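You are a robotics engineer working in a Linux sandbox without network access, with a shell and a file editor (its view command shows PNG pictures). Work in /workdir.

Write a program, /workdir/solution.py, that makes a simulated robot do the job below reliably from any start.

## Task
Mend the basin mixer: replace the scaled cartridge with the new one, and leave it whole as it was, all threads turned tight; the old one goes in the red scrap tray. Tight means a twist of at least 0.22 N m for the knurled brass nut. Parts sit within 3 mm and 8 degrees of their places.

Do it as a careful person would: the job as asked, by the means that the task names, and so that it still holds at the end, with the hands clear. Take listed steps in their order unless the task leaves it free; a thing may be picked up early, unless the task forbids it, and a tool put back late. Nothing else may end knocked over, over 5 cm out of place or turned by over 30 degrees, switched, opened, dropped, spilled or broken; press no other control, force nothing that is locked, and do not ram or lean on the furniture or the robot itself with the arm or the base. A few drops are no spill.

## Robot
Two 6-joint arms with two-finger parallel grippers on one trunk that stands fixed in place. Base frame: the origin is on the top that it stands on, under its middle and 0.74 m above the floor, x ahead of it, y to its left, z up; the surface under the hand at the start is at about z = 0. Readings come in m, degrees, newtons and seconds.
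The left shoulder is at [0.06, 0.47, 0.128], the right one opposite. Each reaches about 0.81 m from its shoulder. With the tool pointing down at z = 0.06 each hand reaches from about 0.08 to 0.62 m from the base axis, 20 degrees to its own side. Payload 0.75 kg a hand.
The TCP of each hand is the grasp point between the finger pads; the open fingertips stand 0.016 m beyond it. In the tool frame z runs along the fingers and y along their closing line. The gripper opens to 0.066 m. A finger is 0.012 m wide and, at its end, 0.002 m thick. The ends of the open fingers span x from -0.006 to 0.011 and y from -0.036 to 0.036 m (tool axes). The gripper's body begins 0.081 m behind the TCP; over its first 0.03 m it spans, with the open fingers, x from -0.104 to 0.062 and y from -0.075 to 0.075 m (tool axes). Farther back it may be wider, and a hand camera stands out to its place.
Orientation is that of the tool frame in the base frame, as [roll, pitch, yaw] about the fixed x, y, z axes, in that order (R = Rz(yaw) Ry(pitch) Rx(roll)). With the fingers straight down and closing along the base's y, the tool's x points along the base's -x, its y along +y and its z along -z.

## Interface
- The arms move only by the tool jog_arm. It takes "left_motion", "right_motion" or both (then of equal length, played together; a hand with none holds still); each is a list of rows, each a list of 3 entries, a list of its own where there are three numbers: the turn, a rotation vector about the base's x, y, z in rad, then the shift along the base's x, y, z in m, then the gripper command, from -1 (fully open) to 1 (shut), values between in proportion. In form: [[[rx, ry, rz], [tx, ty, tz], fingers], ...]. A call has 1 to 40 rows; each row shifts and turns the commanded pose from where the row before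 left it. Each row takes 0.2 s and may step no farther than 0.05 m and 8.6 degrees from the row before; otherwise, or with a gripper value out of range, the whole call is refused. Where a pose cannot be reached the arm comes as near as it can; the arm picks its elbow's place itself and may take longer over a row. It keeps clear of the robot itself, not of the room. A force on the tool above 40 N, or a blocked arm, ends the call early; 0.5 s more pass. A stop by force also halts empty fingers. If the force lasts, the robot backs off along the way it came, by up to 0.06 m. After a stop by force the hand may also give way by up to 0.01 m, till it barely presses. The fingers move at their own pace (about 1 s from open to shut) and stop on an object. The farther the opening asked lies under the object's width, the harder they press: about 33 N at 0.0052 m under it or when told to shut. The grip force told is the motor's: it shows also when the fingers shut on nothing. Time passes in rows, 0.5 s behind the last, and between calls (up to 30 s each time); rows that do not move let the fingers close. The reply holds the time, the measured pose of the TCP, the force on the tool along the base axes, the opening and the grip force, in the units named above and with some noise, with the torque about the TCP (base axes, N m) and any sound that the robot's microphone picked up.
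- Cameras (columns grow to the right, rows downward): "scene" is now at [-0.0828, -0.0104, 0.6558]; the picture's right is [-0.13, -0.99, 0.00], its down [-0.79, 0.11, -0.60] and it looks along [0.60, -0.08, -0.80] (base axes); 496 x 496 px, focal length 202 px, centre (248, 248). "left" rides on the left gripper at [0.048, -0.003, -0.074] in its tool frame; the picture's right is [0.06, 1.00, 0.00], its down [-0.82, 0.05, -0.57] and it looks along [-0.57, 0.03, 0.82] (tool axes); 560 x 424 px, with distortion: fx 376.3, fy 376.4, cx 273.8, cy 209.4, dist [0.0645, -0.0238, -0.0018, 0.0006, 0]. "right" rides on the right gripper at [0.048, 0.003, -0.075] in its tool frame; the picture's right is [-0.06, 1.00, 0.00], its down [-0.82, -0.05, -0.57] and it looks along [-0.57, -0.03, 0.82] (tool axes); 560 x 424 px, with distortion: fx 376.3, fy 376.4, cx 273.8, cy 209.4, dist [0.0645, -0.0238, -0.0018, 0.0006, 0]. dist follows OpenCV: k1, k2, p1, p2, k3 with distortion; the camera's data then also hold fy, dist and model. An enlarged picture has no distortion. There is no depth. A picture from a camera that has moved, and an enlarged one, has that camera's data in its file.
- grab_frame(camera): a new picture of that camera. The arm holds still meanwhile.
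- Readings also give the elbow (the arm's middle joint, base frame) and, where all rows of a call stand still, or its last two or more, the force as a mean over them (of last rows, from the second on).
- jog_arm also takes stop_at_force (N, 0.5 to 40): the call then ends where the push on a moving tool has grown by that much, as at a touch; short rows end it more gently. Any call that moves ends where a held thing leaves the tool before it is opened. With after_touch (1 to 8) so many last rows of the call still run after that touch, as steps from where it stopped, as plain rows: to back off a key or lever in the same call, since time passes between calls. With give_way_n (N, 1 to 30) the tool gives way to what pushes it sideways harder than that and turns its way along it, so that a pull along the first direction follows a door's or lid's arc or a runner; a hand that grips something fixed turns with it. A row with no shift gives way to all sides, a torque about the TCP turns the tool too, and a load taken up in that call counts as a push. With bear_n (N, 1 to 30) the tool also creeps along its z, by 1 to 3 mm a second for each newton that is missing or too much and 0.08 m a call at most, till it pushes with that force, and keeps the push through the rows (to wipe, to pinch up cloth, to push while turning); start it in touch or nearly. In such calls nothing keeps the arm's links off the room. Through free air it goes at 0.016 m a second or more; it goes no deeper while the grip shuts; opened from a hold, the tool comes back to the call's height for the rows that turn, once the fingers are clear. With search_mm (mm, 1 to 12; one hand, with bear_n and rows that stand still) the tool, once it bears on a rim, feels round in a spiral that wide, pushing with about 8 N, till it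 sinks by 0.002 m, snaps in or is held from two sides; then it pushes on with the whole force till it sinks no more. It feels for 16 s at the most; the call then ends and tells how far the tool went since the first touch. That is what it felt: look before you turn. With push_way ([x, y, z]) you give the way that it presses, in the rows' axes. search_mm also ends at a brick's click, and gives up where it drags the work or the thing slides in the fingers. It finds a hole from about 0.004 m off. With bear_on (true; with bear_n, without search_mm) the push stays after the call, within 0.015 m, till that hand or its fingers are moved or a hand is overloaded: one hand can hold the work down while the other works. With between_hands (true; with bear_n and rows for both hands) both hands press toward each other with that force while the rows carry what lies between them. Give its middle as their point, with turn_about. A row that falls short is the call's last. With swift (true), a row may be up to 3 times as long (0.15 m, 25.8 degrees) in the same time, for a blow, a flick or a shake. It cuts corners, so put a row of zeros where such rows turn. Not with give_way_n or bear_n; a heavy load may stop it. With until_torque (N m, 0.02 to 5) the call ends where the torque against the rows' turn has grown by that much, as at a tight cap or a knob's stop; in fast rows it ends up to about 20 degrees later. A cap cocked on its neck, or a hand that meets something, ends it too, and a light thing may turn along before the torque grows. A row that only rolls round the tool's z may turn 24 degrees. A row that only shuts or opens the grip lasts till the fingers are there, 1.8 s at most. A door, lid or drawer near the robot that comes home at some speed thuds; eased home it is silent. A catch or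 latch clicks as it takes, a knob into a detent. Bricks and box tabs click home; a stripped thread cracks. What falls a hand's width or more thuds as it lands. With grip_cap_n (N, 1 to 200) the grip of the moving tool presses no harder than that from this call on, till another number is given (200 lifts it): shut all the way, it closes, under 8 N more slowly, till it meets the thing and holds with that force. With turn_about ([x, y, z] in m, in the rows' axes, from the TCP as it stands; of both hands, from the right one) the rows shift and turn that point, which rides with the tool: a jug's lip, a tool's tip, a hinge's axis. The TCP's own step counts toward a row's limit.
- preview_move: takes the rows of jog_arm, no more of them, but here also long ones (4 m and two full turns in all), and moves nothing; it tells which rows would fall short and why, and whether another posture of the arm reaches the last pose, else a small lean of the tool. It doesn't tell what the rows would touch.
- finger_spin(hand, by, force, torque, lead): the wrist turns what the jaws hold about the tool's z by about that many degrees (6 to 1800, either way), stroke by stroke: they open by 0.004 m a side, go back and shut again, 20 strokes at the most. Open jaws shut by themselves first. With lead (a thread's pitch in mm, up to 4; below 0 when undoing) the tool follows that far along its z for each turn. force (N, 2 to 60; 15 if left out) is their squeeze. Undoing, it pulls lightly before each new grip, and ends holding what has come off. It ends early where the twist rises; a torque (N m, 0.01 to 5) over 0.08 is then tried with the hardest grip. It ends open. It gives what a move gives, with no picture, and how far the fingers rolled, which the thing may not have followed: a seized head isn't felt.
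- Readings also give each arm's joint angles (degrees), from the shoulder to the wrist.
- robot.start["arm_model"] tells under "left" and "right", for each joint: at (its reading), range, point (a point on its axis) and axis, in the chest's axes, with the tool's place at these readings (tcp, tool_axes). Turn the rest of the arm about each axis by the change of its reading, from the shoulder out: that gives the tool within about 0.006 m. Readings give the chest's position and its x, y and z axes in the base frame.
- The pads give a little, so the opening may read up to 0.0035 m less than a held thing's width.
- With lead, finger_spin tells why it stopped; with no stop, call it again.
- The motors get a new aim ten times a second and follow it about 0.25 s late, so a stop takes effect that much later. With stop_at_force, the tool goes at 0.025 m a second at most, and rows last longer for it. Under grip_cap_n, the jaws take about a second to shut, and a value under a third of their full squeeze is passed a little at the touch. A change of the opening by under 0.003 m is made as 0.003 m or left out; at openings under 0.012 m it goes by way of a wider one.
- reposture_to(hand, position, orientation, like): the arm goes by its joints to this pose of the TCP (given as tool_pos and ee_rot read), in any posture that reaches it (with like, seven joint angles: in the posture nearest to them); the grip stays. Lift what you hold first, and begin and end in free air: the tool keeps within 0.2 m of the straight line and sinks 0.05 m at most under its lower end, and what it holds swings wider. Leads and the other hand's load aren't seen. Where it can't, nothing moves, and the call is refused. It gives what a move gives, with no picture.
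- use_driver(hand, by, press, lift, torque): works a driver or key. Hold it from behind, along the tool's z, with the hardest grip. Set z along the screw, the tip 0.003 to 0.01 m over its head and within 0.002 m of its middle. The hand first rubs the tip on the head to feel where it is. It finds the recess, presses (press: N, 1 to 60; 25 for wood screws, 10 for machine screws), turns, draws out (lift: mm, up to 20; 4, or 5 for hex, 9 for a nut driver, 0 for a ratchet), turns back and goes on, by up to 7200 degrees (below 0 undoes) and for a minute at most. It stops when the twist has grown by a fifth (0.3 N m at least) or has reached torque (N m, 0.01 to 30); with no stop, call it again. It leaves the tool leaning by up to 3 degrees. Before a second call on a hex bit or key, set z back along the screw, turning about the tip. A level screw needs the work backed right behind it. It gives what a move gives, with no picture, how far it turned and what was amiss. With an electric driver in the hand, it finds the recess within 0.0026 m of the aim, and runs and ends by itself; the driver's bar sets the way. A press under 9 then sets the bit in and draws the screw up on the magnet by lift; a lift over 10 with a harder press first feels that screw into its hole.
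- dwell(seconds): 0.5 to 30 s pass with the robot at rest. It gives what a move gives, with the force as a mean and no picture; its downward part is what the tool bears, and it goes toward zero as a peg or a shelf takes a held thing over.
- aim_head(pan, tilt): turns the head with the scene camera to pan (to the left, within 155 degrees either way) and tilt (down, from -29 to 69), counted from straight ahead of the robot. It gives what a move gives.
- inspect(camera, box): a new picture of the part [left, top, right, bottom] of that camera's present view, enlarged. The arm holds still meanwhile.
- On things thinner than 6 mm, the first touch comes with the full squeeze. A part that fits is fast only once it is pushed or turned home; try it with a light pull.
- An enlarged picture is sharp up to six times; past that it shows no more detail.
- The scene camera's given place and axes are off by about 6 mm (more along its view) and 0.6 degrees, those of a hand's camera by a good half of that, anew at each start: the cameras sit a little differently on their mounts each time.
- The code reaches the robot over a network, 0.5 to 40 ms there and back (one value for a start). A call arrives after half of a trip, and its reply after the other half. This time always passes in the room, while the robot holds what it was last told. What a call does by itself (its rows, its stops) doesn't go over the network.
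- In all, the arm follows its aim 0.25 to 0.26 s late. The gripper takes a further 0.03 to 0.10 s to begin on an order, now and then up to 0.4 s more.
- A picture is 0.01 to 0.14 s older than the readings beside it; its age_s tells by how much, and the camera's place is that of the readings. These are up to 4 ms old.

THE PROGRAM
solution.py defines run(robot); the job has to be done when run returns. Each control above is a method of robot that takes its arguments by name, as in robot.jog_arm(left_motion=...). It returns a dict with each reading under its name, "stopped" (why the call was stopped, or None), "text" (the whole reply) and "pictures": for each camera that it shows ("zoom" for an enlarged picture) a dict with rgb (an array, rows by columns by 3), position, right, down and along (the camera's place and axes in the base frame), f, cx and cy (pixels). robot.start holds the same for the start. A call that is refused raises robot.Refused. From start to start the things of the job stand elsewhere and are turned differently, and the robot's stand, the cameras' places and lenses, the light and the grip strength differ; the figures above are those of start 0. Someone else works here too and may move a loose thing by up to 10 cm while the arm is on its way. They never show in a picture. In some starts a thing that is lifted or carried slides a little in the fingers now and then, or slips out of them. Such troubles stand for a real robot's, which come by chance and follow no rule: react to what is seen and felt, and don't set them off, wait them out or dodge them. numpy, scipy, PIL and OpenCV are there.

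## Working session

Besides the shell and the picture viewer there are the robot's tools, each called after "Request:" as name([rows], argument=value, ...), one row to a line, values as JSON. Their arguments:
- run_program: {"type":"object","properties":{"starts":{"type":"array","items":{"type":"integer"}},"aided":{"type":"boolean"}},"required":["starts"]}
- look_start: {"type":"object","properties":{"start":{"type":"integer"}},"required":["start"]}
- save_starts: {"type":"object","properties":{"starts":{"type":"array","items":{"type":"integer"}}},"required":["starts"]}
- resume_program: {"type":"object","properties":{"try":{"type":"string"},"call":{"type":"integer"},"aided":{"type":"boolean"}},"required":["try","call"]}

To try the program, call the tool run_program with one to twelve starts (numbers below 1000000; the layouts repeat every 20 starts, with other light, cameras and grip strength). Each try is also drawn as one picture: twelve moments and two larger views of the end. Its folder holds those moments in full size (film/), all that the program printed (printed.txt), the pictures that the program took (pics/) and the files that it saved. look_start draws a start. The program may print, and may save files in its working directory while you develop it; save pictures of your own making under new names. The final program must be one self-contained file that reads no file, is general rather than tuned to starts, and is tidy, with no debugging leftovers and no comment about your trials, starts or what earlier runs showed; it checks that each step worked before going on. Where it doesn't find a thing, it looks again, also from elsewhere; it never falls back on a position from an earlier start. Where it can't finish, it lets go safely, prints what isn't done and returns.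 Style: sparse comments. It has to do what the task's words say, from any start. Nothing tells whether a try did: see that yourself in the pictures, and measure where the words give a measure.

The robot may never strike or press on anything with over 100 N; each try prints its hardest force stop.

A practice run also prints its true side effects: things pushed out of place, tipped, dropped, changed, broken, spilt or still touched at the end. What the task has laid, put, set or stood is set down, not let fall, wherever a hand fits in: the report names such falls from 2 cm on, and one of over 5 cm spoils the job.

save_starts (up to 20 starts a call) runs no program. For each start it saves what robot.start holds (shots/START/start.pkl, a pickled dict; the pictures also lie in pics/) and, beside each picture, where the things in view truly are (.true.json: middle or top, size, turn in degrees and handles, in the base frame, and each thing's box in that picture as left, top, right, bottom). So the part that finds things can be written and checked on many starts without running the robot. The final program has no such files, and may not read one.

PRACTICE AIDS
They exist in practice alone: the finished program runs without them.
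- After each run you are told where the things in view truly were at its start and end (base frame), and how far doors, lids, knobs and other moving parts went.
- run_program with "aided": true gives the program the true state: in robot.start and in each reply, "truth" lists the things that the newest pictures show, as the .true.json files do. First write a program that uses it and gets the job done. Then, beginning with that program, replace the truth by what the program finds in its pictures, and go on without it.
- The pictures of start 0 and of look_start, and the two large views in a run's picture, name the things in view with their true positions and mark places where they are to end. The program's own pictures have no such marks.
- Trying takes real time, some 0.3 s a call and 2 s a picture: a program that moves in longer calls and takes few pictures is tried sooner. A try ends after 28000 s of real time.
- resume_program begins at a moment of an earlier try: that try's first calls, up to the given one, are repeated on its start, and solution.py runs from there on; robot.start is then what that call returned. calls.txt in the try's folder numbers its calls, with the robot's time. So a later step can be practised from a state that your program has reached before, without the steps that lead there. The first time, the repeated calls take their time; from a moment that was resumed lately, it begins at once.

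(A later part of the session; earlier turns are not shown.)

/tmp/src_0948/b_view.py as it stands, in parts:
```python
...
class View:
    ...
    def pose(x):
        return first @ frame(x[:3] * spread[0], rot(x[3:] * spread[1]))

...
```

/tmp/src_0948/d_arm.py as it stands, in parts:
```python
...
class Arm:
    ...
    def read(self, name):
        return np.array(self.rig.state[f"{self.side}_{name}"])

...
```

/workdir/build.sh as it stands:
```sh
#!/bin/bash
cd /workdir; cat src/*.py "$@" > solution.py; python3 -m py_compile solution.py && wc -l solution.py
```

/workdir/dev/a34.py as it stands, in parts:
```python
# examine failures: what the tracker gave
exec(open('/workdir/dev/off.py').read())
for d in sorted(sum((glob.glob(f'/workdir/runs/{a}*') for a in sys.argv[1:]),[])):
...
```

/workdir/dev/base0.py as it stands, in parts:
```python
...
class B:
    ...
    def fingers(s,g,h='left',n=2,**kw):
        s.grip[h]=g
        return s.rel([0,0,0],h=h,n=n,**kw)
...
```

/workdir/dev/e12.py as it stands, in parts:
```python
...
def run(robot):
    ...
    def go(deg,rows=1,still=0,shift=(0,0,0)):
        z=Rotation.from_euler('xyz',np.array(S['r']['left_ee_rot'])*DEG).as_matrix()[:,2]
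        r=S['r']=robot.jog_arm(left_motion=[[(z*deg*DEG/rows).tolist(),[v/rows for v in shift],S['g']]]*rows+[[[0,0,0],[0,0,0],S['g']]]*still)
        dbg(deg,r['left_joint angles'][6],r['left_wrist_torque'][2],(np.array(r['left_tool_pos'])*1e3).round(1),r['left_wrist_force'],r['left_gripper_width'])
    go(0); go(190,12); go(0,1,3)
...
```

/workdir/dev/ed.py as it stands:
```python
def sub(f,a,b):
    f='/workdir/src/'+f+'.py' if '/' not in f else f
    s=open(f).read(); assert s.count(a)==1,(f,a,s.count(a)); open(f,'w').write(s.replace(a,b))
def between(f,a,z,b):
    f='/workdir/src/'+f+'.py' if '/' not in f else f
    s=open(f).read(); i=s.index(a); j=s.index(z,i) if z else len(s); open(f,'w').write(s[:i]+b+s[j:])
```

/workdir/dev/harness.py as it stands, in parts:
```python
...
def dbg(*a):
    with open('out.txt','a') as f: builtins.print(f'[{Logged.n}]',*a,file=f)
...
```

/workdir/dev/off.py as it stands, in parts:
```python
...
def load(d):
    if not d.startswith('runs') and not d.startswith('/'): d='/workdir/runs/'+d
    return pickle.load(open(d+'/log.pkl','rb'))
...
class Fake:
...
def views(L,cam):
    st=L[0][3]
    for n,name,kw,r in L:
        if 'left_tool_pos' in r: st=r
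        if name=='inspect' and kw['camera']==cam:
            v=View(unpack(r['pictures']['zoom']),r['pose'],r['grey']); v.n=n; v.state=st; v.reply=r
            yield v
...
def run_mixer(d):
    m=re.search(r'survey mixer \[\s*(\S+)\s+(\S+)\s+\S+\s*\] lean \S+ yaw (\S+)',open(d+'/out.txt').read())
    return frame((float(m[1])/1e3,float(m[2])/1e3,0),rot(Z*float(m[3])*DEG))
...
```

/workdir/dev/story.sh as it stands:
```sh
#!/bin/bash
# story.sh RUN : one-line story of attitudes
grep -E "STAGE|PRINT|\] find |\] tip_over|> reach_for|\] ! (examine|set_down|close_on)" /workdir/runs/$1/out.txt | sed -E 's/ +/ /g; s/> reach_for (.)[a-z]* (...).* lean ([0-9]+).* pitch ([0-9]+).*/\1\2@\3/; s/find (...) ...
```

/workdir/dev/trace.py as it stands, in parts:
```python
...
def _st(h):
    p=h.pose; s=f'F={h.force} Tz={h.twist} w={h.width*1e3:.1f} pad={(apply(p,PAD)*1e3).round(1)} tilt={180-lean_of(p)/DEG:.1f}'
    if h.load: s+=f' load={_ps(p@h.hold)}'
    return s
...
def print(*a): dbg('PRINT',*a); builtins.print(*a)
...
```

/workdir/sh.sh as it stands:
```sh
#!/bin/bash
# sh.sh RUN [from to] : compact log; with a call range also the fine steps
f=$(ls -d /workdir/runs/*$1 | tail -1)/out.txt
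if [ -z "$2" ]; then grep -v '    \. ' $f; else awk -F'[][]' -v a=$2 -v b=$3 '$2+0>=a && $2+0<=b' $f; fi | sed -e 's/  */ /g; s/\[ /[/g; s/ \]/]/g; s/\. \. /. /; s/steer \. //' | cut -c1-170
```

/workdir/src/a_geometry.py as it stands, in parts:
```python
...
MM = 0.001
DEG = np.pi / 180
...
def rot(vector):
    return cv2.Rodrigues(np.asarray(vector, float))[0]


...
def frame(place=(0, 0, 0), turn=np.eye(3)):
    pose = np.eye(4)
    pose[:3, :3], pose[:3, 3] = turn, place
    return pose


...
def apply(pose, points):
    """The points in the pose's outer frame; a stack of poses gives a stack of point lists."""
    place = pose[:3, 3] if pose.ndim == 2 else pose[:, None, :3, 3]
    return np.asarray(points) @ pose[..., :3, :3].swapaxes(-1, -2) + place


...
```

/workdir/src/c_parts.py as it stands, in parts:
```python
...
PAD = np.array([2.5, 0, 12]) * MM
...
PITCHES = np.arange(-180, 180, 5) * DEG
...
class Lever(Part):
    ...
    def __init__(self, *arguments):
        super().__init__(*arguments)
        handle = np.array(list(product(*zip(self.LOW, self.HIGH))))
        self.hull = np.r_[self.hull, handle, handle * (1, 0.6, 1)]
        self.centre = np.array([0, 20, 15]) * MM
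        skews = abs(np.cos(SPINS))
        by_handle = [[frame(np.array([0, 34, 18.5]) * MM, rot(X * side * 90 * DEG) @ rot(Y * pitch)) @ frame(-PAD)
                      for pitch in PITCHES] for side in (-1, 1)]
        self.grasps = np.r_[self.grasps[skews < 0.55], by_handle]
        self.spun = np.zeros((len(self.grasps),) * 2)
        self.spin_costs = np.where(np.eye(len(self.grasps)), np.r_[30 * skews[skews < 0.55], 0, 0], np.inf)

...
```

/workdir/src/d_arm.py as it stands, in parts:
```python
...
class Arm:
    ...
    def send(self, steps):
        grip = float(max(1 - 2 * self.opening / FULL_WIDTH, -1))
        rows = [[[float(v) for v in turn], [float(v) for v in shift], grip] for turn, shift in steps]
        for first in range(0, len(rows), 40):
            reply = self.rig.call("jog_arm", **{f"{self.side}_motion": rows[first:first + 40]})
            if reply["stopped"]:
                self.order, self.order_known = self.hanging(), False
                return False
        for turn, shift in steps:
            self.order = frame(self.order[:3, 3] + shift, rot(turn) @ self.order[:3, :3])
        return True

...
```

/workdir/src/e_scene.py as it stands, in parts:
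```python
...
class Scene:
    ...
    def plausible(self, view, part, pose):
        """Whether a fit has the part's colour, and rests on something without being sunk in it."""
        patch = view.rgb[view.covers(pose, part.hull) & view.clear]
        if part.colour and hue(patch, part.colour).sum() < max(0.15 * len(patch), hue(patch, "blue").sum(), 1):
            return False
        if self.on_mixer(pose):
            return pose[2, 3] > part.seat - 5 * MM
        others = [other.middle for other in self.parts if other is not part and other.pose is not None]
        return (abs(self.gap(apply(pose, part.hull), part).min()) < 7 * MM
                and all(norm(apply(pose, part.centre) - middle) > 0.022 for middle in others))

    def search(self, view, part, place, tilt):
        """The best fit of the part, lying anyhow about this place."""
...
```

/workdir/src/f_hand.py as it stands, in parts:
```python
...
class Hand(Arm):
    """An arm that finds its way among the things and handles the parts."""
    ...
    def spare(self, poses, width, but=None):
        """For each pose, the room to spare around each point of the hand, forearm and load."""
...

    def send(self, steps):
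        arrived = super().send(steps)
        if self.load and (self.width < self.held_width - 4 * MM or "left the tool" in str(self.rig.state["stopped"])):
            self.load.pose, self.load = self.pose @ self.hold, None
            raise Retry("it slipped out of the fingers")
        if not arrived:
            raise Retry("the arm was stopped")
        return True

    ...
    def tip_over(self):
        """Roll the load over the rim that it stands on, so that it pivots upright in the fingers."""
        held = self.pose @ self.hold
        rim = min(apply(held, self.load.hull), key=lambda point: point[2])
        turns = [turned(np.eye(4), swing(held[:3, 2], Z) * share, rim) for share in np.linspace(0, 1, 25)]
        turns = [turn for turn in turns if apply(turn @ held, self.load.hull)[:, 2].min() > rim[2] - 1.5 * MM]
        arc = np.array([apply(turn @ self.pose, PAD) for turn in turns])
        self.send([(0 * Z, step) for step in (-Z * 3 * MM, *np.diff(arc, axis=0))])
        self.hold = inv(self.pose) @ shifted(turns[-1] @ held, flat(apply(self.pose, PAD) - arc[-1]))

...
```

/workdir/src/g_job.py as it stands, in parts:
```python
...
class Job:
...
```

```bash
cd /workdir && cat > /tmp/e.py <<'EOF'
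exec(open('/workdir/dev/ed.py').read())
sub('e_scene','''.min()) < 7 * MM
''','''.min()) < (7 if part.round else 11) * MM
''')
sub('c_parts','''        by_handle = [[frame(np.array([0, 34, 18.5]) * MM, rot(X * side * 90 * DEG) @ rot(Y * pitch)) @ frame(-PAD)
                      for pitch in PITCHES] for side in (-1, 1)]
        self.grasps = np.r_[self.grasps[skews < 0.55], by_handle]
''','''        by_faces = [[frame(place, rot(X * side * 90 * DEG) @ rot(Y * pitch)) @ frame(-PAD) for pitch in PITCHES]
                    for place in np.array([[0, 34, 18.5], [0, 11, 13.5]]) * MM for side in (-1, 1)]
        self.grasps = np.r_[self.grasps[skews < 0.55], by_faces]
''')
sub('c_parts','''np.r_[30 * skews[skews < 0.55], 0, 0], np.inf)''','''np.r_[30 * skews[skews < 0.55], 0, 0, 20, 20], np.inf)''')
sub('d_arm','''    def send(self, steps):
''','''    def send(self, steps, **options):
''')
sub('d_arm','''rows[first:first + 40]})''','''rows[first:first + 40]}, **options)''')
sub('f_hand','''    def send(self, steps):
        arrived = super().send(steps)
''','''    def send(self, steps, **options):
        arrived = super().send(steps, **options)
''')
sub('f_hand','''so that it pivots upright in the fingers."""''','''so that it pivots upright in the slackened fingers."""''')
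sub('f_hand','''        self.send([(0 * Z, step) for step in (-Z * 3 * MM, *np.diff(arc, axis=0))])
''','''        try:
            self.send([(0 * Z, step) for step in (-Z * 2 * MM, 0 * Z, 0 * Z, *np.diff(arc, axis=0))], grip_cap_n=8)
        finally:
            self.send([(0 * Z, 0 * Z)], grip_cap_n=200)
''')
EOF
python3 /tmp/e.py && cat > dev/stage3.py <<'EOF'
# staging: flips only, with the state printed during the turn-over
_send=Hand.send
def send(s,steps,**o):
    r=_send(s,steps,**o)
    if o: dbg('CAP',o,_st(s),'grip',s.read('grasp_force'))
    return r
Hand.send=send
def steps(s):
    yield 'prep',s.prepare
    for part in (s.lever,s.cover,s.nut):
        yield 'off',partial(s.repeat,s.lay_aside,s.is_off,part)
        yield 'flip',partial(stage_flip,s,part)
        yield 'right',partial(right,s,part)
Job.steps=steps
EOF
./build.sh dev/harness.py dev/trace.py dev/stage.py dev/stage3.py && OMP_NUM_THREADS=1 timeout 500 python3 -u dev/fake2.py 3 1
```

```text
1823 solution.py
16 lever 180 gap8 8s L:lev(0.17,0.11)t40r65 [room -4 0/42 pt2/104 load=False [0.13  0.091 0.041] 0.0s] tip 85->0 t55 padz 10 rel0 L:lev(0.37,0.18)t0r45 rel0
16 lever 90 gap24 4s L:lev(0.19,0.20)t10r20 rel35 L:lev(0.12,0.26)t0r-39 rel0
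16 lever 270 gap3 32s FAILED it is out of reach at [0.0006 0.078  0.0189]
16 cover 180 gap1 98s L:cov(0.17,0.01)t5r76 [room 1 0/62 pt115/152 load=True [0.171 0.01  0.046] 0.0s] rel180 L:cov(0.37,0.21)t40r-31 tip 85->0 t55 padz 7 rel0 L:cov(0.37,0.21)t0r5 rel0
16 nut 180 gap35 15s L:nut(0.10,0.07)t40r63 tip 85->0 t55 padz 6 rel0 L:nut(0.34,0.18)t0r-61 rel0
16 cover 90 gap35 4s L:cov(0.27,0.23)t45r-35 rel0 L:cov(0.25,0.27)t0r-31 rel0
```

Request:
run_program(starts=[243,261,266,270], aided=true)

```text
start 243: the program ran to its end; ended at 987 s after 583 calls; force stops 0; side effects: none; picture: runs/029_start243/film.png
truly, at the start (base frame, m): new cartridge middle [0.166, -0.062, 0.035], turned 51.0 degrees; chrome cover middle [0.305, 0.1, 0.138], turned -90.0 degrees; mixer lever middle [0.305, 0.134, 0.167], turned -90.0 degrees; red scrap tray top [0.354, -0.111, 0.004], turned -179.0 degrees; red scrap tray middle [0.354, -0.111, 0.014], turned -179.0 degrees; mixer leaflet middle [0.627, 0.039, 0.133], turned -108.0 degrees
truly, at the end (base frame, m): new cartridge middle [0.166, -0.062, 0.035], turned 51.0 degrees; chrome cover middle [0.25, 0.295, 0.014], turned -90.0 degrees; knurled brass nut middle [0.524, 0.231, 0.009], turned 124.0 degrees; mixer lever middle [0.176, 0.206, 0.014], turned -163.0 degrees; scaled cartridge middle [0.305, 0.1, 0.137], turned -90.0 degrees; red scrap tray top [0.354, -0.111, 0.004], turned -179.0 degrees; mixer leaflet middle [0.627, 0.039, 0.133], turned -108.0 degrees; red scrap tray middle [0.354, -0.111, 0.014], turned -179.0 degrees
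The mixer is mended.

start 261: the program ran to its end; ended at 768 s after 444 calls; force stops 1, the hardest at 46 N; side effects: none; picture: runs/029_start261/film.png
truly, at the start (base frame, m): new cartridge middle [0.224, -0.046, 0.035], turned -108.0 degrees; chrome cover middle [0.255, 0.1, 0.138], turned -90.0 degrees; mixer lever middle [0.255, 0.134, 0.167], turned -90.0 degrees; red scrap tray top [0.317, -0.141, 0.004], turned 6.0 degrees; red scrap tray middle [0.317, -0.141, 0.014], turned 6.0 degrees; mixer leaflet middle [0.595, 0.071, 0.133], turned -72.0 degrees
truly, at the end (base frame, m): new cartridge middle [0.224, -0.046, 0.035], turned -108.0 degrees; chrome cover middle [0.37, 0.38, 0.014], turned 95.0 degrees; knurled brass nut middle [0.371, 0.2, 0.009], turned 87.0 degrees; mixer lever middle [0.138, 0.239, 0.014], turned -145.0 degrees; scaled cartridge middle [0.255, 0.1, 0.137], turned -90.0 degrees; red scrap tray top [0.317, -0.141, 0.004], turned 6.0 degrees
The cover: the arm was stopped; trying again.
The mixer is mended.

start 266: the program ran to its end; ended at 902 s after 565 calls; force stops 1, the hardest at 46 N; side effects: none; picture: runs/029_start266/film.png
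truly, at the start (base frame, m): new cartridge middle [0.242, -0.127, 0.035], turned 173.0 degrees; chrome cover middle [0.255, 0.05, 0.138], turned -90.0 degrees; mixer lever middle [0.255, 0.084, 0.167], turned -90.0 degrees; red scrap tray top [0.127, -0.015, 0.004], turned 94.0 degrees; mixer leaflet middle [0.516, -0.078, 0.133], turned -109.0 degrees; red scrap tray middle [0.127, -0.015, 0.014], turned 94.0 degrees
truly, at the end (base frame, m): new cartridge middle [0.242, -0.127, 0.035], turned 173.0 degrees; chrome cover middle [0.373, 0.328, 0.014], turned 159.0 degrees; knurled brass nut middle [0.403, 0.117, 0.009], turned 4.0 degrees; mixer lever middle [0.138, 0.225, 0.014], turned 140.0 degrees; scaled cartridge middle [0.255, 0.05, 0.137], turned -90.0 degrees; red scrap tray top [0.127, -0.015, 0.004], turned 94.0 degrees
The cover: the arm was stopped; trying again.
The mixer is mended.

start 270: the program ran to its end; ended at 1069 s after 622 calls; force stops 0; side effects: none; picture: runs/029_start270/film.png
truly, at the start (base frame, m): new cartridge middle [0.324, 0.224, 0.035], turned -108.0 degrees; chrome cover middle [0.255, 0.15, 0.138], turned -90.0 degrees; mixer lever middle [0.255, 0.185, 0.167], turned -90.0 degrees; red scrap tray top [0.354, 0.002, 0.004], turned -115.0 degrees
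truly, at the end (base frame, m): new cartridge middle [0.324, 0.224, 0.035], turned -108.0 degrees; knurled brass nut middle [0.255, 0.15, 0.134], turned -90.0 degrees; mixer lever middle [0.112, 0.218, 0.014], turned -162.0 degrees; red scrap tray top [0.354, 0.002, 0.004], turned -115.0 degrees
The nut: it is not where it was; trying again.
Stopped: the nut was not found. Not done: off; flip; right.
```

```bash
cd /workdir; for s in 243 261 266 270; do echo == $s; dev/story.sh 029_start$s | cut -c1-900; grep "CAP\|STOP" runs/029_start$s/out.txt | sed 's/  */ /g' | cut -c1-200; done
```

```text
== 243
50:F0/0 50:llev@0 93:#flip lever 93:llev@179 131:tip(-0.2 2.7 2.6) 137:F177/178 137:#done 137:llev@177 185:tip(-0.7 5.5 16.7) 192:F1/0 192:lcov@0 240:#flip cover 240:lcov@179 254:#failed the fingers met someth 260:F0/0 260:#done 260:lnut@0 340:#flip nut 340:lnut@179 384:tip(0. 8.1 7.4) 392:F178/180 392:#done 392:lnut@178 438:tip(0.3 0.2 8.2) 445:F178 445:lnut@178 483:tip(-7.7 2.8 7. ) 491:F90/90 491:lnut@90 534:lnut@90 583:PRINT The mixer is mended. 
[130] CAP {'grip_cap_n': 8} F=[0.8 3.3 1.8] Tz=0.0 w=36.7 pad=[177.1 239.6 13.6] tilt=55.6 load=[165.3 228.1 13.5] lean 84.0 yaw -46.0 grip 8.8
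[131] CAP {'grip_cap_n': 200} F=[-0.2 2.7 2.6] Tz=0.02 w=36.1 pad=[176.8 239.2 13.2] tilt=55.6 load=[165.1 227.6 13.1] lean 84.0 yaw -45.9 grip 31.9
[184] CAP {'grip_cap_n': 8} F=[-2. 7.5 15.3] Tz=0.05 w=36.5 pad=[143.5 205.2 7.9] tilt=57.4 load=[135.1 200.2 5.7] lean 84.6 yaw -57.8 grip 6.0
[185] CAP {'grip_cap_n': 200} F=[-0.7 5.5 16.7] Tz=0.13 w=35.9 pad=[143.6 204.9 7.9] tilt=57.4 load=[135.2 200. 5.7] lean 84.6 yaw -57.8 grip 30.8
[383] CAP {'grip_cap_n': 8} F=[-0.5 9.5 8.3] Tz=-0.04 w=46.7 pad=[159.5 121.7 8.3] tilt=56.4 load=[157. 113. 7.9] lean 84.8 yaw -20.2 grip 5.9
[384] CAP {'grip_cap_n': 200} F=[0. 8.1 7.4] Tz=-0.03 w=46.2 pad=[159.4 121.6 8.3] tilt=56.5 load=[156.9 112.9 7.9] lean 84.7 yaw -20.3 grip 31.5
[437] CAP {'grip_cap_n': 8} F=[ 0.1 -0.7 6.4] Tz=0.09 w=44.3 pad=[161.1 88.2 8.4] tilt=53.6 load=[152.4 90.7 7.9] lean 85.7 yaw 74.6 grip 5.7
[438] CAP {'grip_cap_n': 200} F=[0.3 0.2 8.2] Tz=-0.05 w=44.3 pad=[161.1 88. 8.4] tilt=53.7 load=[152.4 90.6 7.9] lean 85.6 yaw 74.5 grip 32.6
[482] CAP {'grip_cap_n': 8} F=[-6.5 2.5 7.9] Tz=0.15 w=44.5 pad=[425.8 115.7 6.6] tilt=55.4 load=[430. 122.7 7.2] lean 84.4 yaw -20.3 grip 6.0
[483] CAP {'grip_cap_n': 200} F=[-7.7 2.8 7. ] Tz=0.13 w=44.3 pad=[425.9 115.7 6.6] tilt=55.5 load=[430.1 122.7 7.2] lean 84.3 yaw -20.2 grip 31.9
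== 261
50:F0/0 50:llev@0 90:#flip lever 90:llev@179 131:tip(0.8 3.4 0.7) 137:F177/178 137:#done 137:llev@177 177:tip(0.7 3.3 1.5) 183:F0/0 183:lcov@0 233:#flip cover 233:lcov@179 272:tip(1.1 0.9 6.8) 279:F89/90 279:#done 279:lcov@89 310:! set_down  310:the arm was stopped 338:F1/0 338:lnut@0 411:#flip nut 411:lnut@179 444:F0/0 444:#done 444:PRINT The mixer is mended. 
[130] CAP {'grip_cap_n': 8} F=[0.8 2.7 1.1] Tz=0.0 w=36.5 pad=[117.3 265.8 13. ] tilt=55.6 load=[106.3 255. 11.4] lean 83.5 yaw -46.4 grip 7.8
[131] CAP {'grip_cap_n': 200} F=[0.8 3.4 0.7] Tz=0.02 w=36.0 pad=[117.3 265.4 12.9] tilt=55.5 load=[106.2 254.5 11.3] lean 83.6 yaw -46.3 grip 30.8
[176] CAP {'grip_cap_n': 8} F=[1.1 2.7 0.8] Tz=0.04 w=37.1 pad=[117.2 234.4 9.9] tilt=50.9 load=[106.4 228.1 8.4] lean 84.4 yaw -59.5 grip 7.0
[177] CAP {'grip_cap_n': 200} F=[0.7 3.3 1.5] Tz=-0.03 w=36.5 pad=[117.4 234.2 9.1] tilt=50.9 load=[106.5 227.9 7.6] lean 84.3 yaw -59.4 grip 30.6
[271] CAP {'grip_cap_n': 8} F=[2.9 0.8 6.1] Tz=-0.1 w=53.1 pad=[276.5 309.1 28. ] tilt=57.0 load=[260.1 304.6 25.2] lean 83.5 yaw 21.5 grip 8.7
[272] CAP {'grip_cap_n': 200} F=[1.1 0.9 6.8] Tz=-0.01 w=52.5 pad=[275.4 309.1 27.8] tilt=57.3 load=[258.9 304.6 25. ] lean 83.2 yaw 23.0 grip 31.0
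[310] STOP stopped in row 2 (left hand): the force on the tool passed its limit at 46 N (the readings are from after the stop); the commanded pose is n
== 266
53:F0/0 53:llev@0 96:#flip lever 96:llev@179 139:tip( 3.3 6. 11. ) 146:F89/90 146:#done 146:llev@89 184:lcov@0 230:#flip cover 230:lcov@179 269:tip( 0.8 -0.7 5.1) 276:F89/90 276:#done 276:lcov@89 304:! set_down  304:the arm was stopped 326:F0/0 326:lnut@0 412:#flip nut 412:lnut@179 459:tip(-8.1 5.6 12.5) 466:F178/180 466:#done 466:lnut@178 507:tip(-7.1 2.2 8.1) 515:F179/180 515:lnut@179 557:tip(-3.7 3.4 8.2) 565:F0/0 565:PRINT The mixer is mended. 
[138] CAP {'grip_cap_n': 8} F=[2. 6.6 9.9] Tz=-0.08 w=36.6 pad=[158.8 261.7 17.8] tilt=56.4 load=[148.7 251.2 16.4] lean 84.0 yaw 133.6 grip 9.3
[139] CAP {'grip_cap_n': 200} F=[ 3.3 6. 11. ] Tz=-0.06 w=36.1 pad=[158.7 261.6 17.8] tilt=56.6 load=[148.7 251.1 16.4] lean 83.8 yaw 133.6 grip 29.0
[268] CAP {'grip_cap_n': 8} F=[2.1 1. 5.1] Tz=-0.1 w=52.9 pad=[338.6 277.2 26.9] tilt=55.4 load=[321.4 272.1 25.5] lean 84.8 yaw 18.8 grip 9.2
[269] CAP {'grip_cap_n': 200} F=[ 0.8 -0.7 5.1] Tz=0.01 w=52.4 pad=[338.5 277.1 26.9] tilt=55.4 load=[321.3 272. 25.5] lean 84.8 yaw 19.3 grip 28.1
[304] STOP stopped in row 3 (left hand): the force on the tool passed its limit at 46 N (the readings are from after the stop); the commanded pose is n
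[458] CAP {'grip_cap_n': 8} F=[-8.5 6.8 12.8] Tz=0.03 w=46.7 pad=[306.5 211.2 9.1] tilt=55.7 load=[314.7 209.3 8.4] lean 83.7 yaw 71.4 grip 7.0
[459] CAP {'grip_cap_n': 200} F=[-8.1 5.6 12.5] Tz=0.11 w=46.2 pad=[306.8 211.1 9.1] tilt=55.7 load=[315. 209.2 8.4] lean 83.7 yaw 71.3 grip 28.3
[506] CAP {'grip_cap_n': 8} F=[-4.8 1.8 7.5] Tz=0.1 w=44.4 pad=[396.3 146.8 9.2] tilt=56.2 load=[399.9 153.4 8.9] lean 85.0 yaw -36.0 grip 6.7
[507] CAP {'grip_cap_n': 200} F=[-7.1 2.2 8.1] Tz=0.06 w=44.2 pad=[396.3 146.8 9.2] tilt=56.2 load=[399.9 153.4 8.9] lean 85.0 yaw -36.0 grip 29.4
[556] CAP {'grip_cap_n': 8} F=[-5.3 3.6 8.3] Tz=0.02 w=46.5 pad=[399. 117.5 9. ] tilt=55.3 load=[402.7 124.3 9.4] lean 84.2 yaw -28.2 grip 8.5
[557] CAP {'grip_cap_n': 200} F=[-3.7 3.4 8.2] Tz=-0.04 w=46.0 pad=[399.2 117.4 9. ] tilt=55.3 load=[402.9 124.2 9.4] lean 84.2 yaw -28.2 grip 28.3
== 270
54:F0/0 54:llev@0 101:#flip lever 101:llev@179 136:tip(1.5 3.2 0.5) 142:F176/178 142:#done 142:llev@176 186:tip(0.6 1.6 2. ) 193:F0/0 193:lcov@0 240:#flip cover 240:lcov@179 273:tip(2.3 3. 6.9) 280:F89/90 280:#done 280:lcov@89 548:lnut@0 552:! examine  552:it is not where it was 620:PRINT Stopped: the nut was not 
[135] CAP {'grip_cap_n': 8} F=[0. 2.2 1.4] Tz=0.0 w=36.7 pad=[ 85.9 235.2 13.2] tilt=54.7 load=[ 75. 224.6 12.1] lean 84.7 yaw -46.5 grip 8.1
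[136] CAP {'grip_cap_n': 200} F=[1.5 3.2 0.5] Tz=-0.05 w=36.0 pad=[ 85.6 234.3 12.1] tilt=54.7 load=[ 74.7 223.7 11. ] lean 84.7 yaw -46.5 grip 31.1
[185] CAP {'grip_cap_n': 8} F=[2. 1.9 0. ] Tz=-0.01 w=36.7 pad=[ 84.9 203. 11.1] tilt=51.5 load=[ 74.4 197.1 10.3] lean 85.1 yaw -59.8 grip 5.4
[186] CAP {'grip_cap_n': 200} F=[0.6 1.6 2. ] Tz=0.08 w=36.0 pad=[ 84.8 202.9 10.7] tilt=51.5 load=[ 74.4 197. 9.9] lean 85.1 yaw -59.5 grip 30.7
[272] CAP {'grip_cap_n': 8} F=[2.2 2.8 6.8] Tz=-0.08 w=53.0 pad=[243.4 345.4 26.3] tilt=55.4 load=[228.1 336.7 23.8] lean 84.3 yaw 35.2 grip 8.7
[273] CAP {'grip_cap_n': 200} F=[2.3 3. 6.9] Tz=-0.1 w=52.4 pad=[242.9 345. 26.6] tilt=55.3 load=[227.6 336.3 24.1] lean 84.4 yaw 34.9 grip 31.1
```

```bash
cd /workdir && ./sh.sh 029_start261 279 338 | cut -c1-165; echo; ./sh.sh 029_start270 280 556 | grep -v "miss=" | cut -c1-165 | head -70
```

```text
[279] search [274. 302. 0.] q=0.92 E=0.26 [289.2 311.7 28.] lean 89.5 yaw 122.0 TRUE c=[276.3 308.7 27.] foot=-0.002 tilt=90 yaw=-74.0 cpu 5.6
[279] find cover [289.2 311.7 28.] lean 89.5 yaw 122.0 TRUE c=[276.3 308.7 27.] foot=-0.002 tilt=90 yaw=-74.0 cpu 5.9
[279] STAGE done
[279] > repeat =========== fit cover
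[279] stopover 33.2 [310. 330. 0.] lean 0.0 yaw 0.0 cpu 3.4
[279] > reach_for left cover at [289.2 311.7 28.] lean 89.5 yaw 122.0 pitch 50 q=[-64. 2. 144. 73. 38. 34.]
[281] travel F=[0.2 0.1 1.6] Tz=0.08 w=66.1 pad=[249. 307.5 71.] tilt=40.9 
[283] examine q=0.90 [288.8 311.8 26.1] lean 90.0 yaw 103.9 TRUE c=[276.3 308.7 27.] foot=-0.002 tilt=90 yaw=-74.0 
[285] miss=[-0.4 1.4 -0.3] step=0.0 at=[253.5 309.9 54.8] F=[0.6 0.3 0.6] w=66.1 
[286] miss=[0.2 -0.6 0.2] step=0.0 at=[254.4 309.8 55.3] F=[-0.4 -0.7 1.4] w=66.1 
[287] miss=[-0.5 -0.5 -0.4] step=0.0 at=[254.2 309.6 55.2] F=[0.3 -0.4 1.9] w=66.1 
[287] settle F=[0.3 -0.4 1.9] Tz=0.04 w=66.1 pad=[254.2 309.6 55.2] tilt=42.1 
[288] miss=[-0.2 -0.2 -0.2] step=4.3 at=[255.3 308.3 51.9] F=[-0.3 -0.4 2.3] w=66.1 
[289] miss=[0.5 0.7 0.4] step=3.0 at=[257.5 308.8 50.] F=[-0.2 -1.3 3.] w=66.1 
[290] miss=[0.3 0.4 0.3] step=3.9 at=[261.2 309.7 47.8] F=[-0.5 -0.8 2.4] w=66.1 
[291] miss=[-0.4 -0.3 -0.3] step=3.8 at=[263.8 309.1 44.4] F=[-1.6 -0.6 2.2] w=66.1 
[292] miss=[-0. 0. -0.] step=6.0 at=[267.3 309.2 39.4] F=[-0.8 -0.6 1.1] w=66.1 
[293] miss=[0. 0. 0.] step=6.0 at=[271.1 308.7 35.1] F=[-1.3 -0.6 1.9] w=66.1 
[294] miss=[0.2 0.4 0.2] step=4.1 at=[274.7 309.4 32.5] F=[-1.1 -0.1 2.] w=66.1 
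[294] advance left=2.1 limit=9 F=[-1.1 -0.1 2.] Tz=0.11 w=66.1 pad=[274.7 309.4 32.5] tilt=42.0 
[295] miss=[-0.3 -0.1 -0.3] step=4.3 at=[276.4 309.9 28.9] F=[-1.5 -0.8 1.5] w=60.0 
[296] miss=[0.3 -0.4 0.3] step=3.2 at=[278.2 310.6 26.2] F=[-0.6 0.4 1.] w=60.0 
[297] miss=[0.6 -0.9 0.5] step=1.2 at=[279.6 310.1 25.5] F=[-1.1 0.5 1.6] w=60.0 
[297] advance left=-0.4 limit=9 F=[-1.1 0.5 1.6] Tz=0.09 w=60.0 pad=[279.6 310.1 25.5] tilt=42.1 
[298] close_on F=[-1.6 0.4 3.2] Tz=0.08 w=52.2 pad=[280.2 309.5 24.9] tilt=42.1 load=[288.7 312.2 26.1] lean 90.0 yaw 103.9 
[299] miss=[0. 0. 0.] step=8.0 at=[286.5 314.6 29.2] F=[0.4 -0.6 -3.3] w=52.2 
[300] miss=[1.5 -1.7 0.] step=2.4 at=[287.6 313.8 32.2] F=[-0.1 -1. -3.3] w=52.2 
[301] miss=[0.8 -1.1 0.] step=3.3 at=[287.9 313.3 35.3] F=[0.3 1. -2.4] w=52.2 
[302] miss=[0.6 -0.8 0.] step=1.8 at=[288.9 311.9 38.3] F=[-0.7 -1. -2.4] w=52.2 
[302] advance left=-0.3 limit=32 F=[-0.7 -1. -2.4] Tz=0.05 w=52.2 pad=[280.3 309.3 37.2] tilt=42.3 load=[288.9 311.9 38.3] lean 90.2 yaw 95.1 
[302] lift F=[-0.7 -1. -2.4] Tz=0.05 w=52.2 pad=[280.3 309.3 37.2] tilt=42.3 load=[288.9 311.9 38.3] lean 90.2 yaw 95.1 
[304] travel F=[5.4 3.1 -0.8] Tz=-0.05 w=52.2 pad=[320. 337.1 32.9] tilt=50.1 load=[319. 336.5 24.] lean 1.3 yaw 3.1 cpu 1.9
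[304] > set_down [310. 330. 0.] lean 0.0 yaw 0.3
[306] feel q=0.88 hold=[9.6 -0.3 17.9] [319.9 336.7 23.7] lean 1.4 yaw 3.2 TRUE c=[320.2 336.8 39.] foot=0.024 tilt=1 yaw=91.0 
[308] miss=[-5.6 -6.4 0.] step=0.0 at=[314.7 334.9 25.7] F=[3.2 21.5 23.7] w=52.2 
[309] miss=[-4.7 -4.9 0.] step=0.0 at=[313.5 333.4 22.4] F=[0.6 26.1 27.9] w=52.2 
[310] STOP stopped in row 2 (left hand): the force on the tool passed its limit at 46 N (the readings are from after the stop); the commanded pose is n
[310] ! steer Retry the arm was stopped
[310] ! settle Retry the arm was stopped
[310] ! set_down Retry the arm was stopped
[310] PRINT The cover: the arm was stopped; trying again.
[311] miss=[0. 0. 0.] step=8.0 at=[312.1 333.4 15.9] F=[0.9 0.3 -3.5] w=52.2 
[312] miss=[0.8 -1.8 0.] step=2.7 at=[312.5 332.4 18.] F=[-0.2 1.7 -3.] w=52.2 
[313] miss=[0.5 -1.1 0.] step=3.6 at=[312.9 331.1 22.8] F=[-0.2 -1. -2.5] w=52.2 
[313] advance left=0.5 limit=32 F=[-0.2 -1. -2.5] Tz=-0.01 w=52.2 pad=[312.6 332.7 31.9] tilt=49.1 load=[312.9 331.1 22.8] lean 9.1 yaw 6.7 
[313] lift F=[-0.2 -1. -2.5] Tz=-0.01 w=52.2 pad=[312.6 332.7 31.9] tilt=49.1 load=[312.9 331.1 22.8] lean 9.1 yaw 6.7 
[314] travel F=[0.9 -2.2 -1.6] Tz=0.08 w=52.2 pad=[369.3 391. 34.] tilt=49.1 load=[369.6 389.5 24.8] lean 8.6 yaw 7.0 
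[314] > set_down [370.2 388.5 4.2] lean 9.1 yaw 6.7
[316] feel q=0.93 hold=[9.5 -0.3 18.1] [369.8 389.5 24.6] lean 8.6 yaw 7.0 TRUE c=[369.1 390.9 40.] foot=0.022 tilt=9 yaw=94.0 
[318] miss=[-2.9 2.2 0.] step=0.0 at=[371.2 390.2 26.5] F=[1. 0.1 -0.1] w=52.2 
[319] miss=[-1.2 -0.2 0.] step=0.0 at=[370.8 390.6 26.2] F=[-0.2 -1. 0.3] w=52.2 
[320] miss=[-0.8 -0.6 0.] step=0.0 at=[370.7 390.7 26.] F=[-0.1 -0.1 0.] w=52.2 
[321] miss=[-0.7 -0.7 0.] step=0.0 at=[369.7 390.1 24.7] F=[0.8 -0.7 -0.1] w=52.2 
[321] settle F=[0.8 -0.7 -0.1] Tz=0.02 w=52.2 pad=[369.4 390.2 24.5] tilt=48.8 load=[369.9 388.6 15.3] lean 9.2 yaw 6.9 
[322] miss=[0. -0. 0.] step=4.0 at=[369.6 389.7 21.6] F=[0.3 -1.4 0.5] w=52.2 
[323] miss=[0.3 0.2 0.] step=3.0 at=[370.3 388.4 18.4] F=[-0.1 -1.3 1.9] w=52.2 
[324] miss=[-0.2 1.1 0.] step=1.2 at=[370. 389.2 17.5] F=[0.3 -0.9 1.9] w=52.2 
[324] advance left=-0.1 limit=10 F=[0.3 -0.9 1.9] Tz=0.03 w=52.2 pad=[369.7 389.3 17.3] tilt=48.7 load=[370.2 387.6 8.1] lean 9.6 yaw 6.7 
[325] miss=[-0. 0.6 0.] step=1.6 at=[369.2 391.7 14.5] F=[0.6 0. 2.1] w=52.2 
[326] miss=[0.6 -1.2 0.] step=1.2 at=[369.5 390.6 14.2] F=[-0.2 0.4 2.1] w=52.2 
[327] miss=[0.4 -0.4 0.] step=1.6 at=[369.6 390.5 13.2] F=[0. 0.2 1.3] w=52.2 
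[328] miss=[0.3 -0.4 0.] step=1.7 at=[369.9 390.1 11.6] F=[-1. 1. 4.2] w=52.2 
[329] miss=[0. -0. 0.] step=2.5 at=[371.2 389. 11.2] F=[-2.3 1. 8.1] w=52.2 
[329] advance left=5.6 limit=4.5 F=[-2.3 1. 8.1] Tz=0.03 w=52.2 pad=[370.8 389. 11.] tilt=49.1 load=[371.4 387.5 1.8] lean 8.7 yaw 6.3 
[330] relax F=[0.3 -0.9 -2.4] Tz=0.05 w=52.2 pad=[368.7 390.6 11.3] tilt=48.6 
[332] back_off F=[2.6 -1.9 -2.4] Tz=-0.12 w=66.1 pad=[336.1 380.1 43.4] tilt=48.5 
[332] relax F=[2.6 -1.9 -2.4] Tz=-0.12 w=66.1 pad=[336.1 380.1 43.4] tilt=48.5 
[334] back_off F=[3. -2.3 -1.9] Tz=-0.1 w=66.1 pad=[310.2 374.2 66.9] tilt=48.6 
[334] let_go F=[3. -2.3 -1.9] Tz=-0.1 w=66.1 pad=[310.2 374.2 66.9] tilt=48.6 
[336] travel F=[-2.8 -0.9 -2.8] Tz=0.03 w=66.1 pad=[276.3 469.7 286.8] tilt=0.2 
[337] tray [317.6 -133.4 0.] lean 0.0 yaw -173.4
[338] search [363. 377. 0.] q=0.93 E=0.39 [368.6 389. 1.8] lean 1.0 yaw -0.0 TRUE c=[369.1 389.9 14.] foot=0.0 tilt=0 yaw=95.0 cpu 5.5
[338] find cover [368.6 389. 1.8] lean 1.0 yaw -0.0 TRUE c=[369.1 389.9 14.] foot=0.0 tilt=0 yaw=95.0 cpu 5.8
[338] > repeat =========== lay_aside cover
[338] > repeat =========== lay_aside nut
[338] > reach_for left nut at [254.6 109.7 126.] lean 0.0 yaw 0.1 pitch 5 q=[-61. 20. 84. -1. 71. 14.]

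[280] search [237. 339. 0.] q=0.90 E=0.25 [250.8 352.1 27.6] lean 89.8 yaw -61.9 TRUE c=[239.3 346.2 27.] foot=-0.003 tilt=90 yaw=-59.0 cpu 5.7
[280] find cover [250.8 352.1 27.6] lean 89.8 yaw -61.9 TRUE c=[239.3 346.2 27.] foot=-0.003 tilt=90 yaw=-59.0 cpu 6.1
[280] STAGE done
[280] > repeat =========== fit cover
[280] stopover 28.8 [220. 360. 0.] lean 0.0 yaw 45.0 cpu 3.5
[280] > reach_for left cover at [250.8 352.1 27.6] lean 89.8 yaw -61.9 pitch 45 q=[-76. 7. 141. 54. 59. 31.]
[282] travel F=[0.1 -0.2 0.8] Tz=0.06 w=66.0 pad=[210.7 329.6 65.3] tilt=44.4 
[284] examine q=0.92 [250.3 351.2 26.9] lean 89.6 yaw -65.3 TRUE c=[239.3 346.2 27.] foot=-0.003 tilt=90 yaw=-59.0 
[287] settle F=[-0.3 -0.4 -0.4] Tz=0.01 w=66.0 pad=[217.1 334.4 54.8] tilt=45.0 
[347] advance left=6.1 limit=9 F=[-1.4 -0.4 1.3] Tz=0.04 w=66.0 pad=[234.3 341.5 35.1] tilt=45.1 
[407] advance left=1.6 limit=9 F=[-0.1 0. 1.6] Tz=0.05 w=59.8 pad=[241.1 345.4 27.9] tilt=45.0 
[408] close_on F=[-1.3 -0.2 0.6] Tz=0.01 w=52.4 pad=[241.1 345.9 28.] tilt=45.0 load=[250.3 351.2 26.9] lean 89.6 yaw -65.3 
[412] advance left=0.1 limit=32 F=[0.3 -0.6 -3.4] Tz=-0.05 w=52.4 pad=[241.2 345.9 39.9] tilt=45.0 load=[250.4 351.1 38.8] lean 89.6 yaw -66.1 
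[412] lift F=[0.3 -0.6 -3.4] Tz=-0.05 w=52.4 pad=[241.2 345.9 39.9] tilt=45.0 load=[250.4 351.1 38.8] lean 89.6 yaw -66.1 
[414] travel F=[0.1 -0.5 0.6] Tz=0.0 w=52.4 pad=[15.2 175.7 325.9] tilt=51.1 load=[22.5 182.9 323.1] lean 78.8 yaw -52.6 
[414] > set_down [220. 360. 0.] lean 0.0 yaw 45.6
[416] feel q=0.95 hold=[8.6 0.1 21.7] [23.6 182.4 322.] lean 80.0 yaw -51.6 TRUE c=[12.2 174.3 322.] foot=0.282 tilt=81 yaw=-31.0 
[424] settle F=[0.4 -0.4 0.3] Tz=0.03 w=52.4 pad=[214.1 356.3 28.4] tilt=48.9 load=[216.5 358.6 17.4] lean 4.2 yaw 42.0 
[484] advance left=7.5 limit=10 F=[0.3 -0.3 1.1] Tz=0.01 w=52.4 pad=[217.6 358.5 22.4] tilt=50.6 load=[220.2 361. 11.5] lean 5.8 yaw 41.9 
[544] advance left=19.5 limit=4.5 F=[0. -0.2 -0.7] Tz=0.0 w=52.4 pad=[217.7 358.5 22.4] tilt=50.7 load=[220.3 361. 11.6] lean 5.9 yaw 41.8 
[544] relax F=[0. -0.2 -0.7] Tz=0.0 w=52.4 pad=[217.7 358.5 22.4] tilt=50.7 
[546] back_off F=[0.4 1.1 -2.6] Tz=-0.07 w=66.0 pad=[193. 337.8 47.4] tilt=51.0 
[548] examine q=0.91 [217.1 357.4 0.3] lean 0.8 yaw 41.9 TRUE c=[217.3 357.2 14.] foot=0.0 tilt=0 yaw=138.0 cpu 1.0
[548] > repeat =========== lay_aside cover
[548] > repeat =========== lay_aside nut
[548] > reach_for left nut at [255.2 143.2 126.] lean 0.0 yaw -0.0 pitch 0 q=[-59. 18. 87. 0. 76. -29.]
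[550] travel F=[-0.3 3.3 -1.8] Tz=0.1 w=66.0 pad=[175.8 147.7 327.6] tilt=34.7 
[552] ! examine Retry it is not where it was
[552] ! reach_for Retry it is not where it was
[552] PRINT The nut: it is not where it was; trying again.
[552] relax F=[-0.3 2. -1.1] Tz=0.05 w=66.0 pad=[175.8 147.5 327.7] tilt=34.7 
[553] let_go F=[-0.6 2. -1.9] Tz=0.08 w=66.0 pad=[175.8 147.3 327.9] tilt=34.7 
[555] travel F=[-0.8 -0.4 0.8] Tz=-0.09 w=66.0 pad=[136.4 288.4 476.5] tilt=54.8 
[556] tray [354.8 -5.1 -0.] lean 0.0 yaw -115.3
```

```bash
cd /workdir; cat > dev/a35.py <<'EOF'
exec(open('/workdir/dev/off.py').read())
L=load('029_start270')
for n in (281,282,286,289,290,291,292,293,300,301,346,350,413,414,418,430):
    print(n,L[n][1],np.round(L[n][2].get('left_motion',[[0,[0]]])[0][1],4),L[n][3].get('stopped'),'|',L[n][3].get('left_joint angles'),'|',L[n][3]['text'].split('clock')[0][:330].replace('\n',' '))
print(L[300][3]['text'])
for run,ns in (('029_start261',(304,307,308,309)),('029_start266',(299,301,302,303))):
    L=load(run); job=Job(Fake(L)); h=job.hands[0]; d='/workdir/runs/'+run; txt=open(d+'/out.txt').read()
    m=re.search(r'calibrate left \w+ \[([^\]]*)\] \[([^\]]*)\]',txt); h.errors=np.r_[np.array(m[1].split(),float)*DEG,np.array(m[2].split(),float)*MM]
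    job.scene.mixer=M=run_mixer(d)
    for n in ns:
        if 'left_tool_pos' not in L[n][3]: continue
        job.rig.state=L[n][3]
        print(run,n,h.force,'spout end in tool',(apply(inv(h.pose)@M,(0,.105,.092))*1e3).round(),'spare',h.spare(h.pose[None],.052).min().round(4),L[n][3]['left_wrist_torque'])
EOF
python3 dev/a35.py
```

```text
281 jog_arm [-0.0014 -0.0018 -0.0008] None | [83.1, -16.9, 0.0, 149.1, -41.1, 69.6, -33.6] | 
282 jog_arm [-0.001  -0.0018 -0.0029] None | [85.3, -12.9, 0.0, 149.1, -42.5, 68.9, -35.6] | 
286 jog_arm [0.0004 0.0006 0.0006] None | [83.9, -11.3, 0.0, 151.0, -44.9, 65.8, -34.3] | 
289 jog_arm [ 0.0017  0.0008 -0.0029] None | [82.4, -10.4, 0.0, 151.7, -46.7, 64.2, -33.6] | 
290 jog_arm [ 0.0017  0.0009 -0.0029] None | [81.6, -9.7, 0.0, 152.0, -47.3, 63.2, -33.3] | 
291 jog_arm [ 0.0019  0.0009 -0.0021] None | [80.7, -9.0, 0.0, 152.5, -48.3, 62.0, -32.9] | 
292 jog_arm [ 0.0019  0.0009 -0.0021] None | [80.7, -9.0, 0.0, 152.5, -48.3, 62.0, -32.9] | 
293 jog_arm [ 0.0019  0.0009 -0.0021] None | [80.7, -9.0, 0.0, 152.5, -48.3, 62.0, -32.9] | 
300 jog_arm [ 0.0028  0.0008 -0.0023] None | [80.6, -9.0, 0.0, 152.6, -48.3, 61.9, -32.8] | 
301 jog_arm [ 0.0027  0.0008 -0.0022] None | [80.6, -9.0, 0.0, 152.6, -48.3, 61.9, -32.8] | 
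346 jog_arm [ 0.002   0.0017 -0.002 ] None | [78.5, -7.2, 0.0, 153.0, -50.6, 59.7, -32.0] | 
350 jog_arm [ 0.0019  0.0018 -0.0019] None | [78.5, -7.1, 0.0, 153.1, -50.9, 59.5, -31.2] | 
413 jog_arm [-0.0249 -0.0185  0.0275] None | [123.5, 3.3, 0.0, 79.5, -44.0, 125.6, -4.1] | 
414 jog_arm [-0.0006  0.0004 -0.    ] None | [123.5, 3.3, 0.0, 79.7, -44.1, 125.6, -2.8] | 
418 jog_arm [ 0.0049  0.0043 -0.0072] None | [80.8, -0.5, 0.0, 149.3, -42.2, 67.5, 151.8] | 
430 jog_arm [ 0.0011  0.0003 -0.    ] None | [80.5, 0.0, 0.0, 149.4, -43.2, 67.5, 152.6] | 
clock: 521.4
left_tool_pos: [0.2145, 0.3419, 0.0468]
left_ee_rot: [173.1, -42.9, 35.8]
left_wrist_force: [-0.7, -1.0, 1.8]
left_wrist_torque: [0.05, -0.03, 0.05]
left_gripper_width: 0.066
left_grasp_force: 0.0
left_joint angles: [80.6, -9.0, 0.0, 152.6, -48.3, 61.9, -32.8]
left_elbow: [0.0619, 0.458, 0.4341]
left hand out of reach, approached as far as the arm can: row 1 (row 1: the arm would meet the robot's body; short by 0.004 m and 0.0 degrees)
right_tool_pos: [0.2777, -0.4657, 0.3004]
right_ee_rot: [-178.0, -3.8, 177.1]
right_wrist_force: [-0.5, -0.5, -1.2]
right_wrist_torque: [0.0, -0.02, 0.02]
right_gripper_width: 0.066
right_grasp_force: 0.0
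right_joint angles: [2.7, -22.5, 0.0, 98.8, -1.8, 107.8, 4.9]
right_elbow: [0.0001, -0.4729, 0.428]
left joints allow a turn about the tool's z of: [40.0, -200.0]
chest position: [-0.0001, 0.0001, 0.1277]
chest axes: [[1.0, 0.0, 0.0], [0.0, 1.0, 0.0], [0.0, 0.0, 1.0]]
head pan, tilt: [0.0, 59.9]
029_start261 304 [ 5.4  3.1 -0.8] spout end in tool [  22.  -97. -102.] spare 0.0081 [-0.47, 0.38, -0.05]
029_start261 307 [ 4.  16.4 21. ] spout end in tool [  23.  -97. -101.] spare 0.0072 [-2.72, 1.37, -0.55]
029_start261 308 [ 3.2 21.5 23.7] spout end in tool [  24.  -97. -101.] spare 0.0068 [-3.48, 1.27, -0.98]
029_start261 309 [ 0.6 26.1 27.9] spout end in tool [  24.  -97. -100.] spare 0.0065 [-4.32, 1.28, -1.52]
029_start266 299 [ 0.5 -1.2 -2.1] spout end in tool [ -32.  117. -115.] spare 0.0176 [0.0, 0.05, 0.02]
029_start266 301 [-3.8 10.3  4.3] spout end in tool [  22. -101.  -95.] spare 0.007 [-0.83, 0.08, -0.77]
029_start266 302 [-6.6 13.   5.2] spout end in tool [  22. -101.  -95.] spare 0.007 [-1.17, 0.03, -1.17]
```

```bash
cd /workdir && cat > dev/a36.py <<'EOF'
# replies that say a row fell short
exec(open('/workdir/dev/off.py').read())
for d in sorted(sum((glob.glob(f'/workdir/runs/{a}*') for a in sys.argv[1:]),[])):
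    try: L=load(d)
    except FileNotFoundError: continue
    out=[(n,len(kw.get('left_motion') or kw.get('right_motion')),[l for l in r['text'].split('\n') if 'reach' in l][0][:210],[k for k in r if 'reach' in k]) for n,name,kw,r in L if name=='jog_arm' and 'reach' in r['text']]
    print(d[-12:],len(out),*out[:2],sep='\n   ' if out else ' ')
EOF
python3 dev/a36.py 023 026 027 029
```

```text
023_start181 0
023_start187 0
023_start194 0
026_start220 0
026_start221
   1
   (270, 7, 'left hand out of reach, approached as far as the arm can: row 7 (row 7: the arm is stretched; short by 0.008 m and 0.0 degrees)', ['left hand out of reach, approached as far as the arm can'])
026_start222 0
026_start223 0
026_start224 0
026_start225 0
026_start226 0
026_start227 0
026_start228 0
026_start229 0
026_start230 0
026_start231 0
027_start241 0
027_start243 0
027_start248 0
027_start254
   5
   (341, 2, 'right hand out of reach, approached as far as the arm can: row 1 (row 1: the arm is stretched; short by 0.004 m and 0.0 degrees)', ['right hand out of reach, approached as far as the arm can'])
   (342, 2, 'right hand out of reach, approached as far as the arm can: row 2 (row 2: the arm is stretched; short by 0.004 m and 0.0 degrees)', ['right hand out of reach, approached as far as the arm can'])
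027_start257 0
029_start243 0
029_start261 0
029_start266 0
029_start270
   129
   (296, 1, "left hand out of reach, approached as far as the arm can: row 1 (row 1: the arm would meet the robot's body; short by 0.005 m and 0.0 degrees)", ['left hand out of reach, approached as far as the arm can'])
   (297, 1, "left hand out of reach, approached as far as the arm can: row 1 (row 1: the arm would meet the robot's body; short by 0.004 m and 0.0 degrees)", ['left hand out of reach, approached as far as the arm can'])
```

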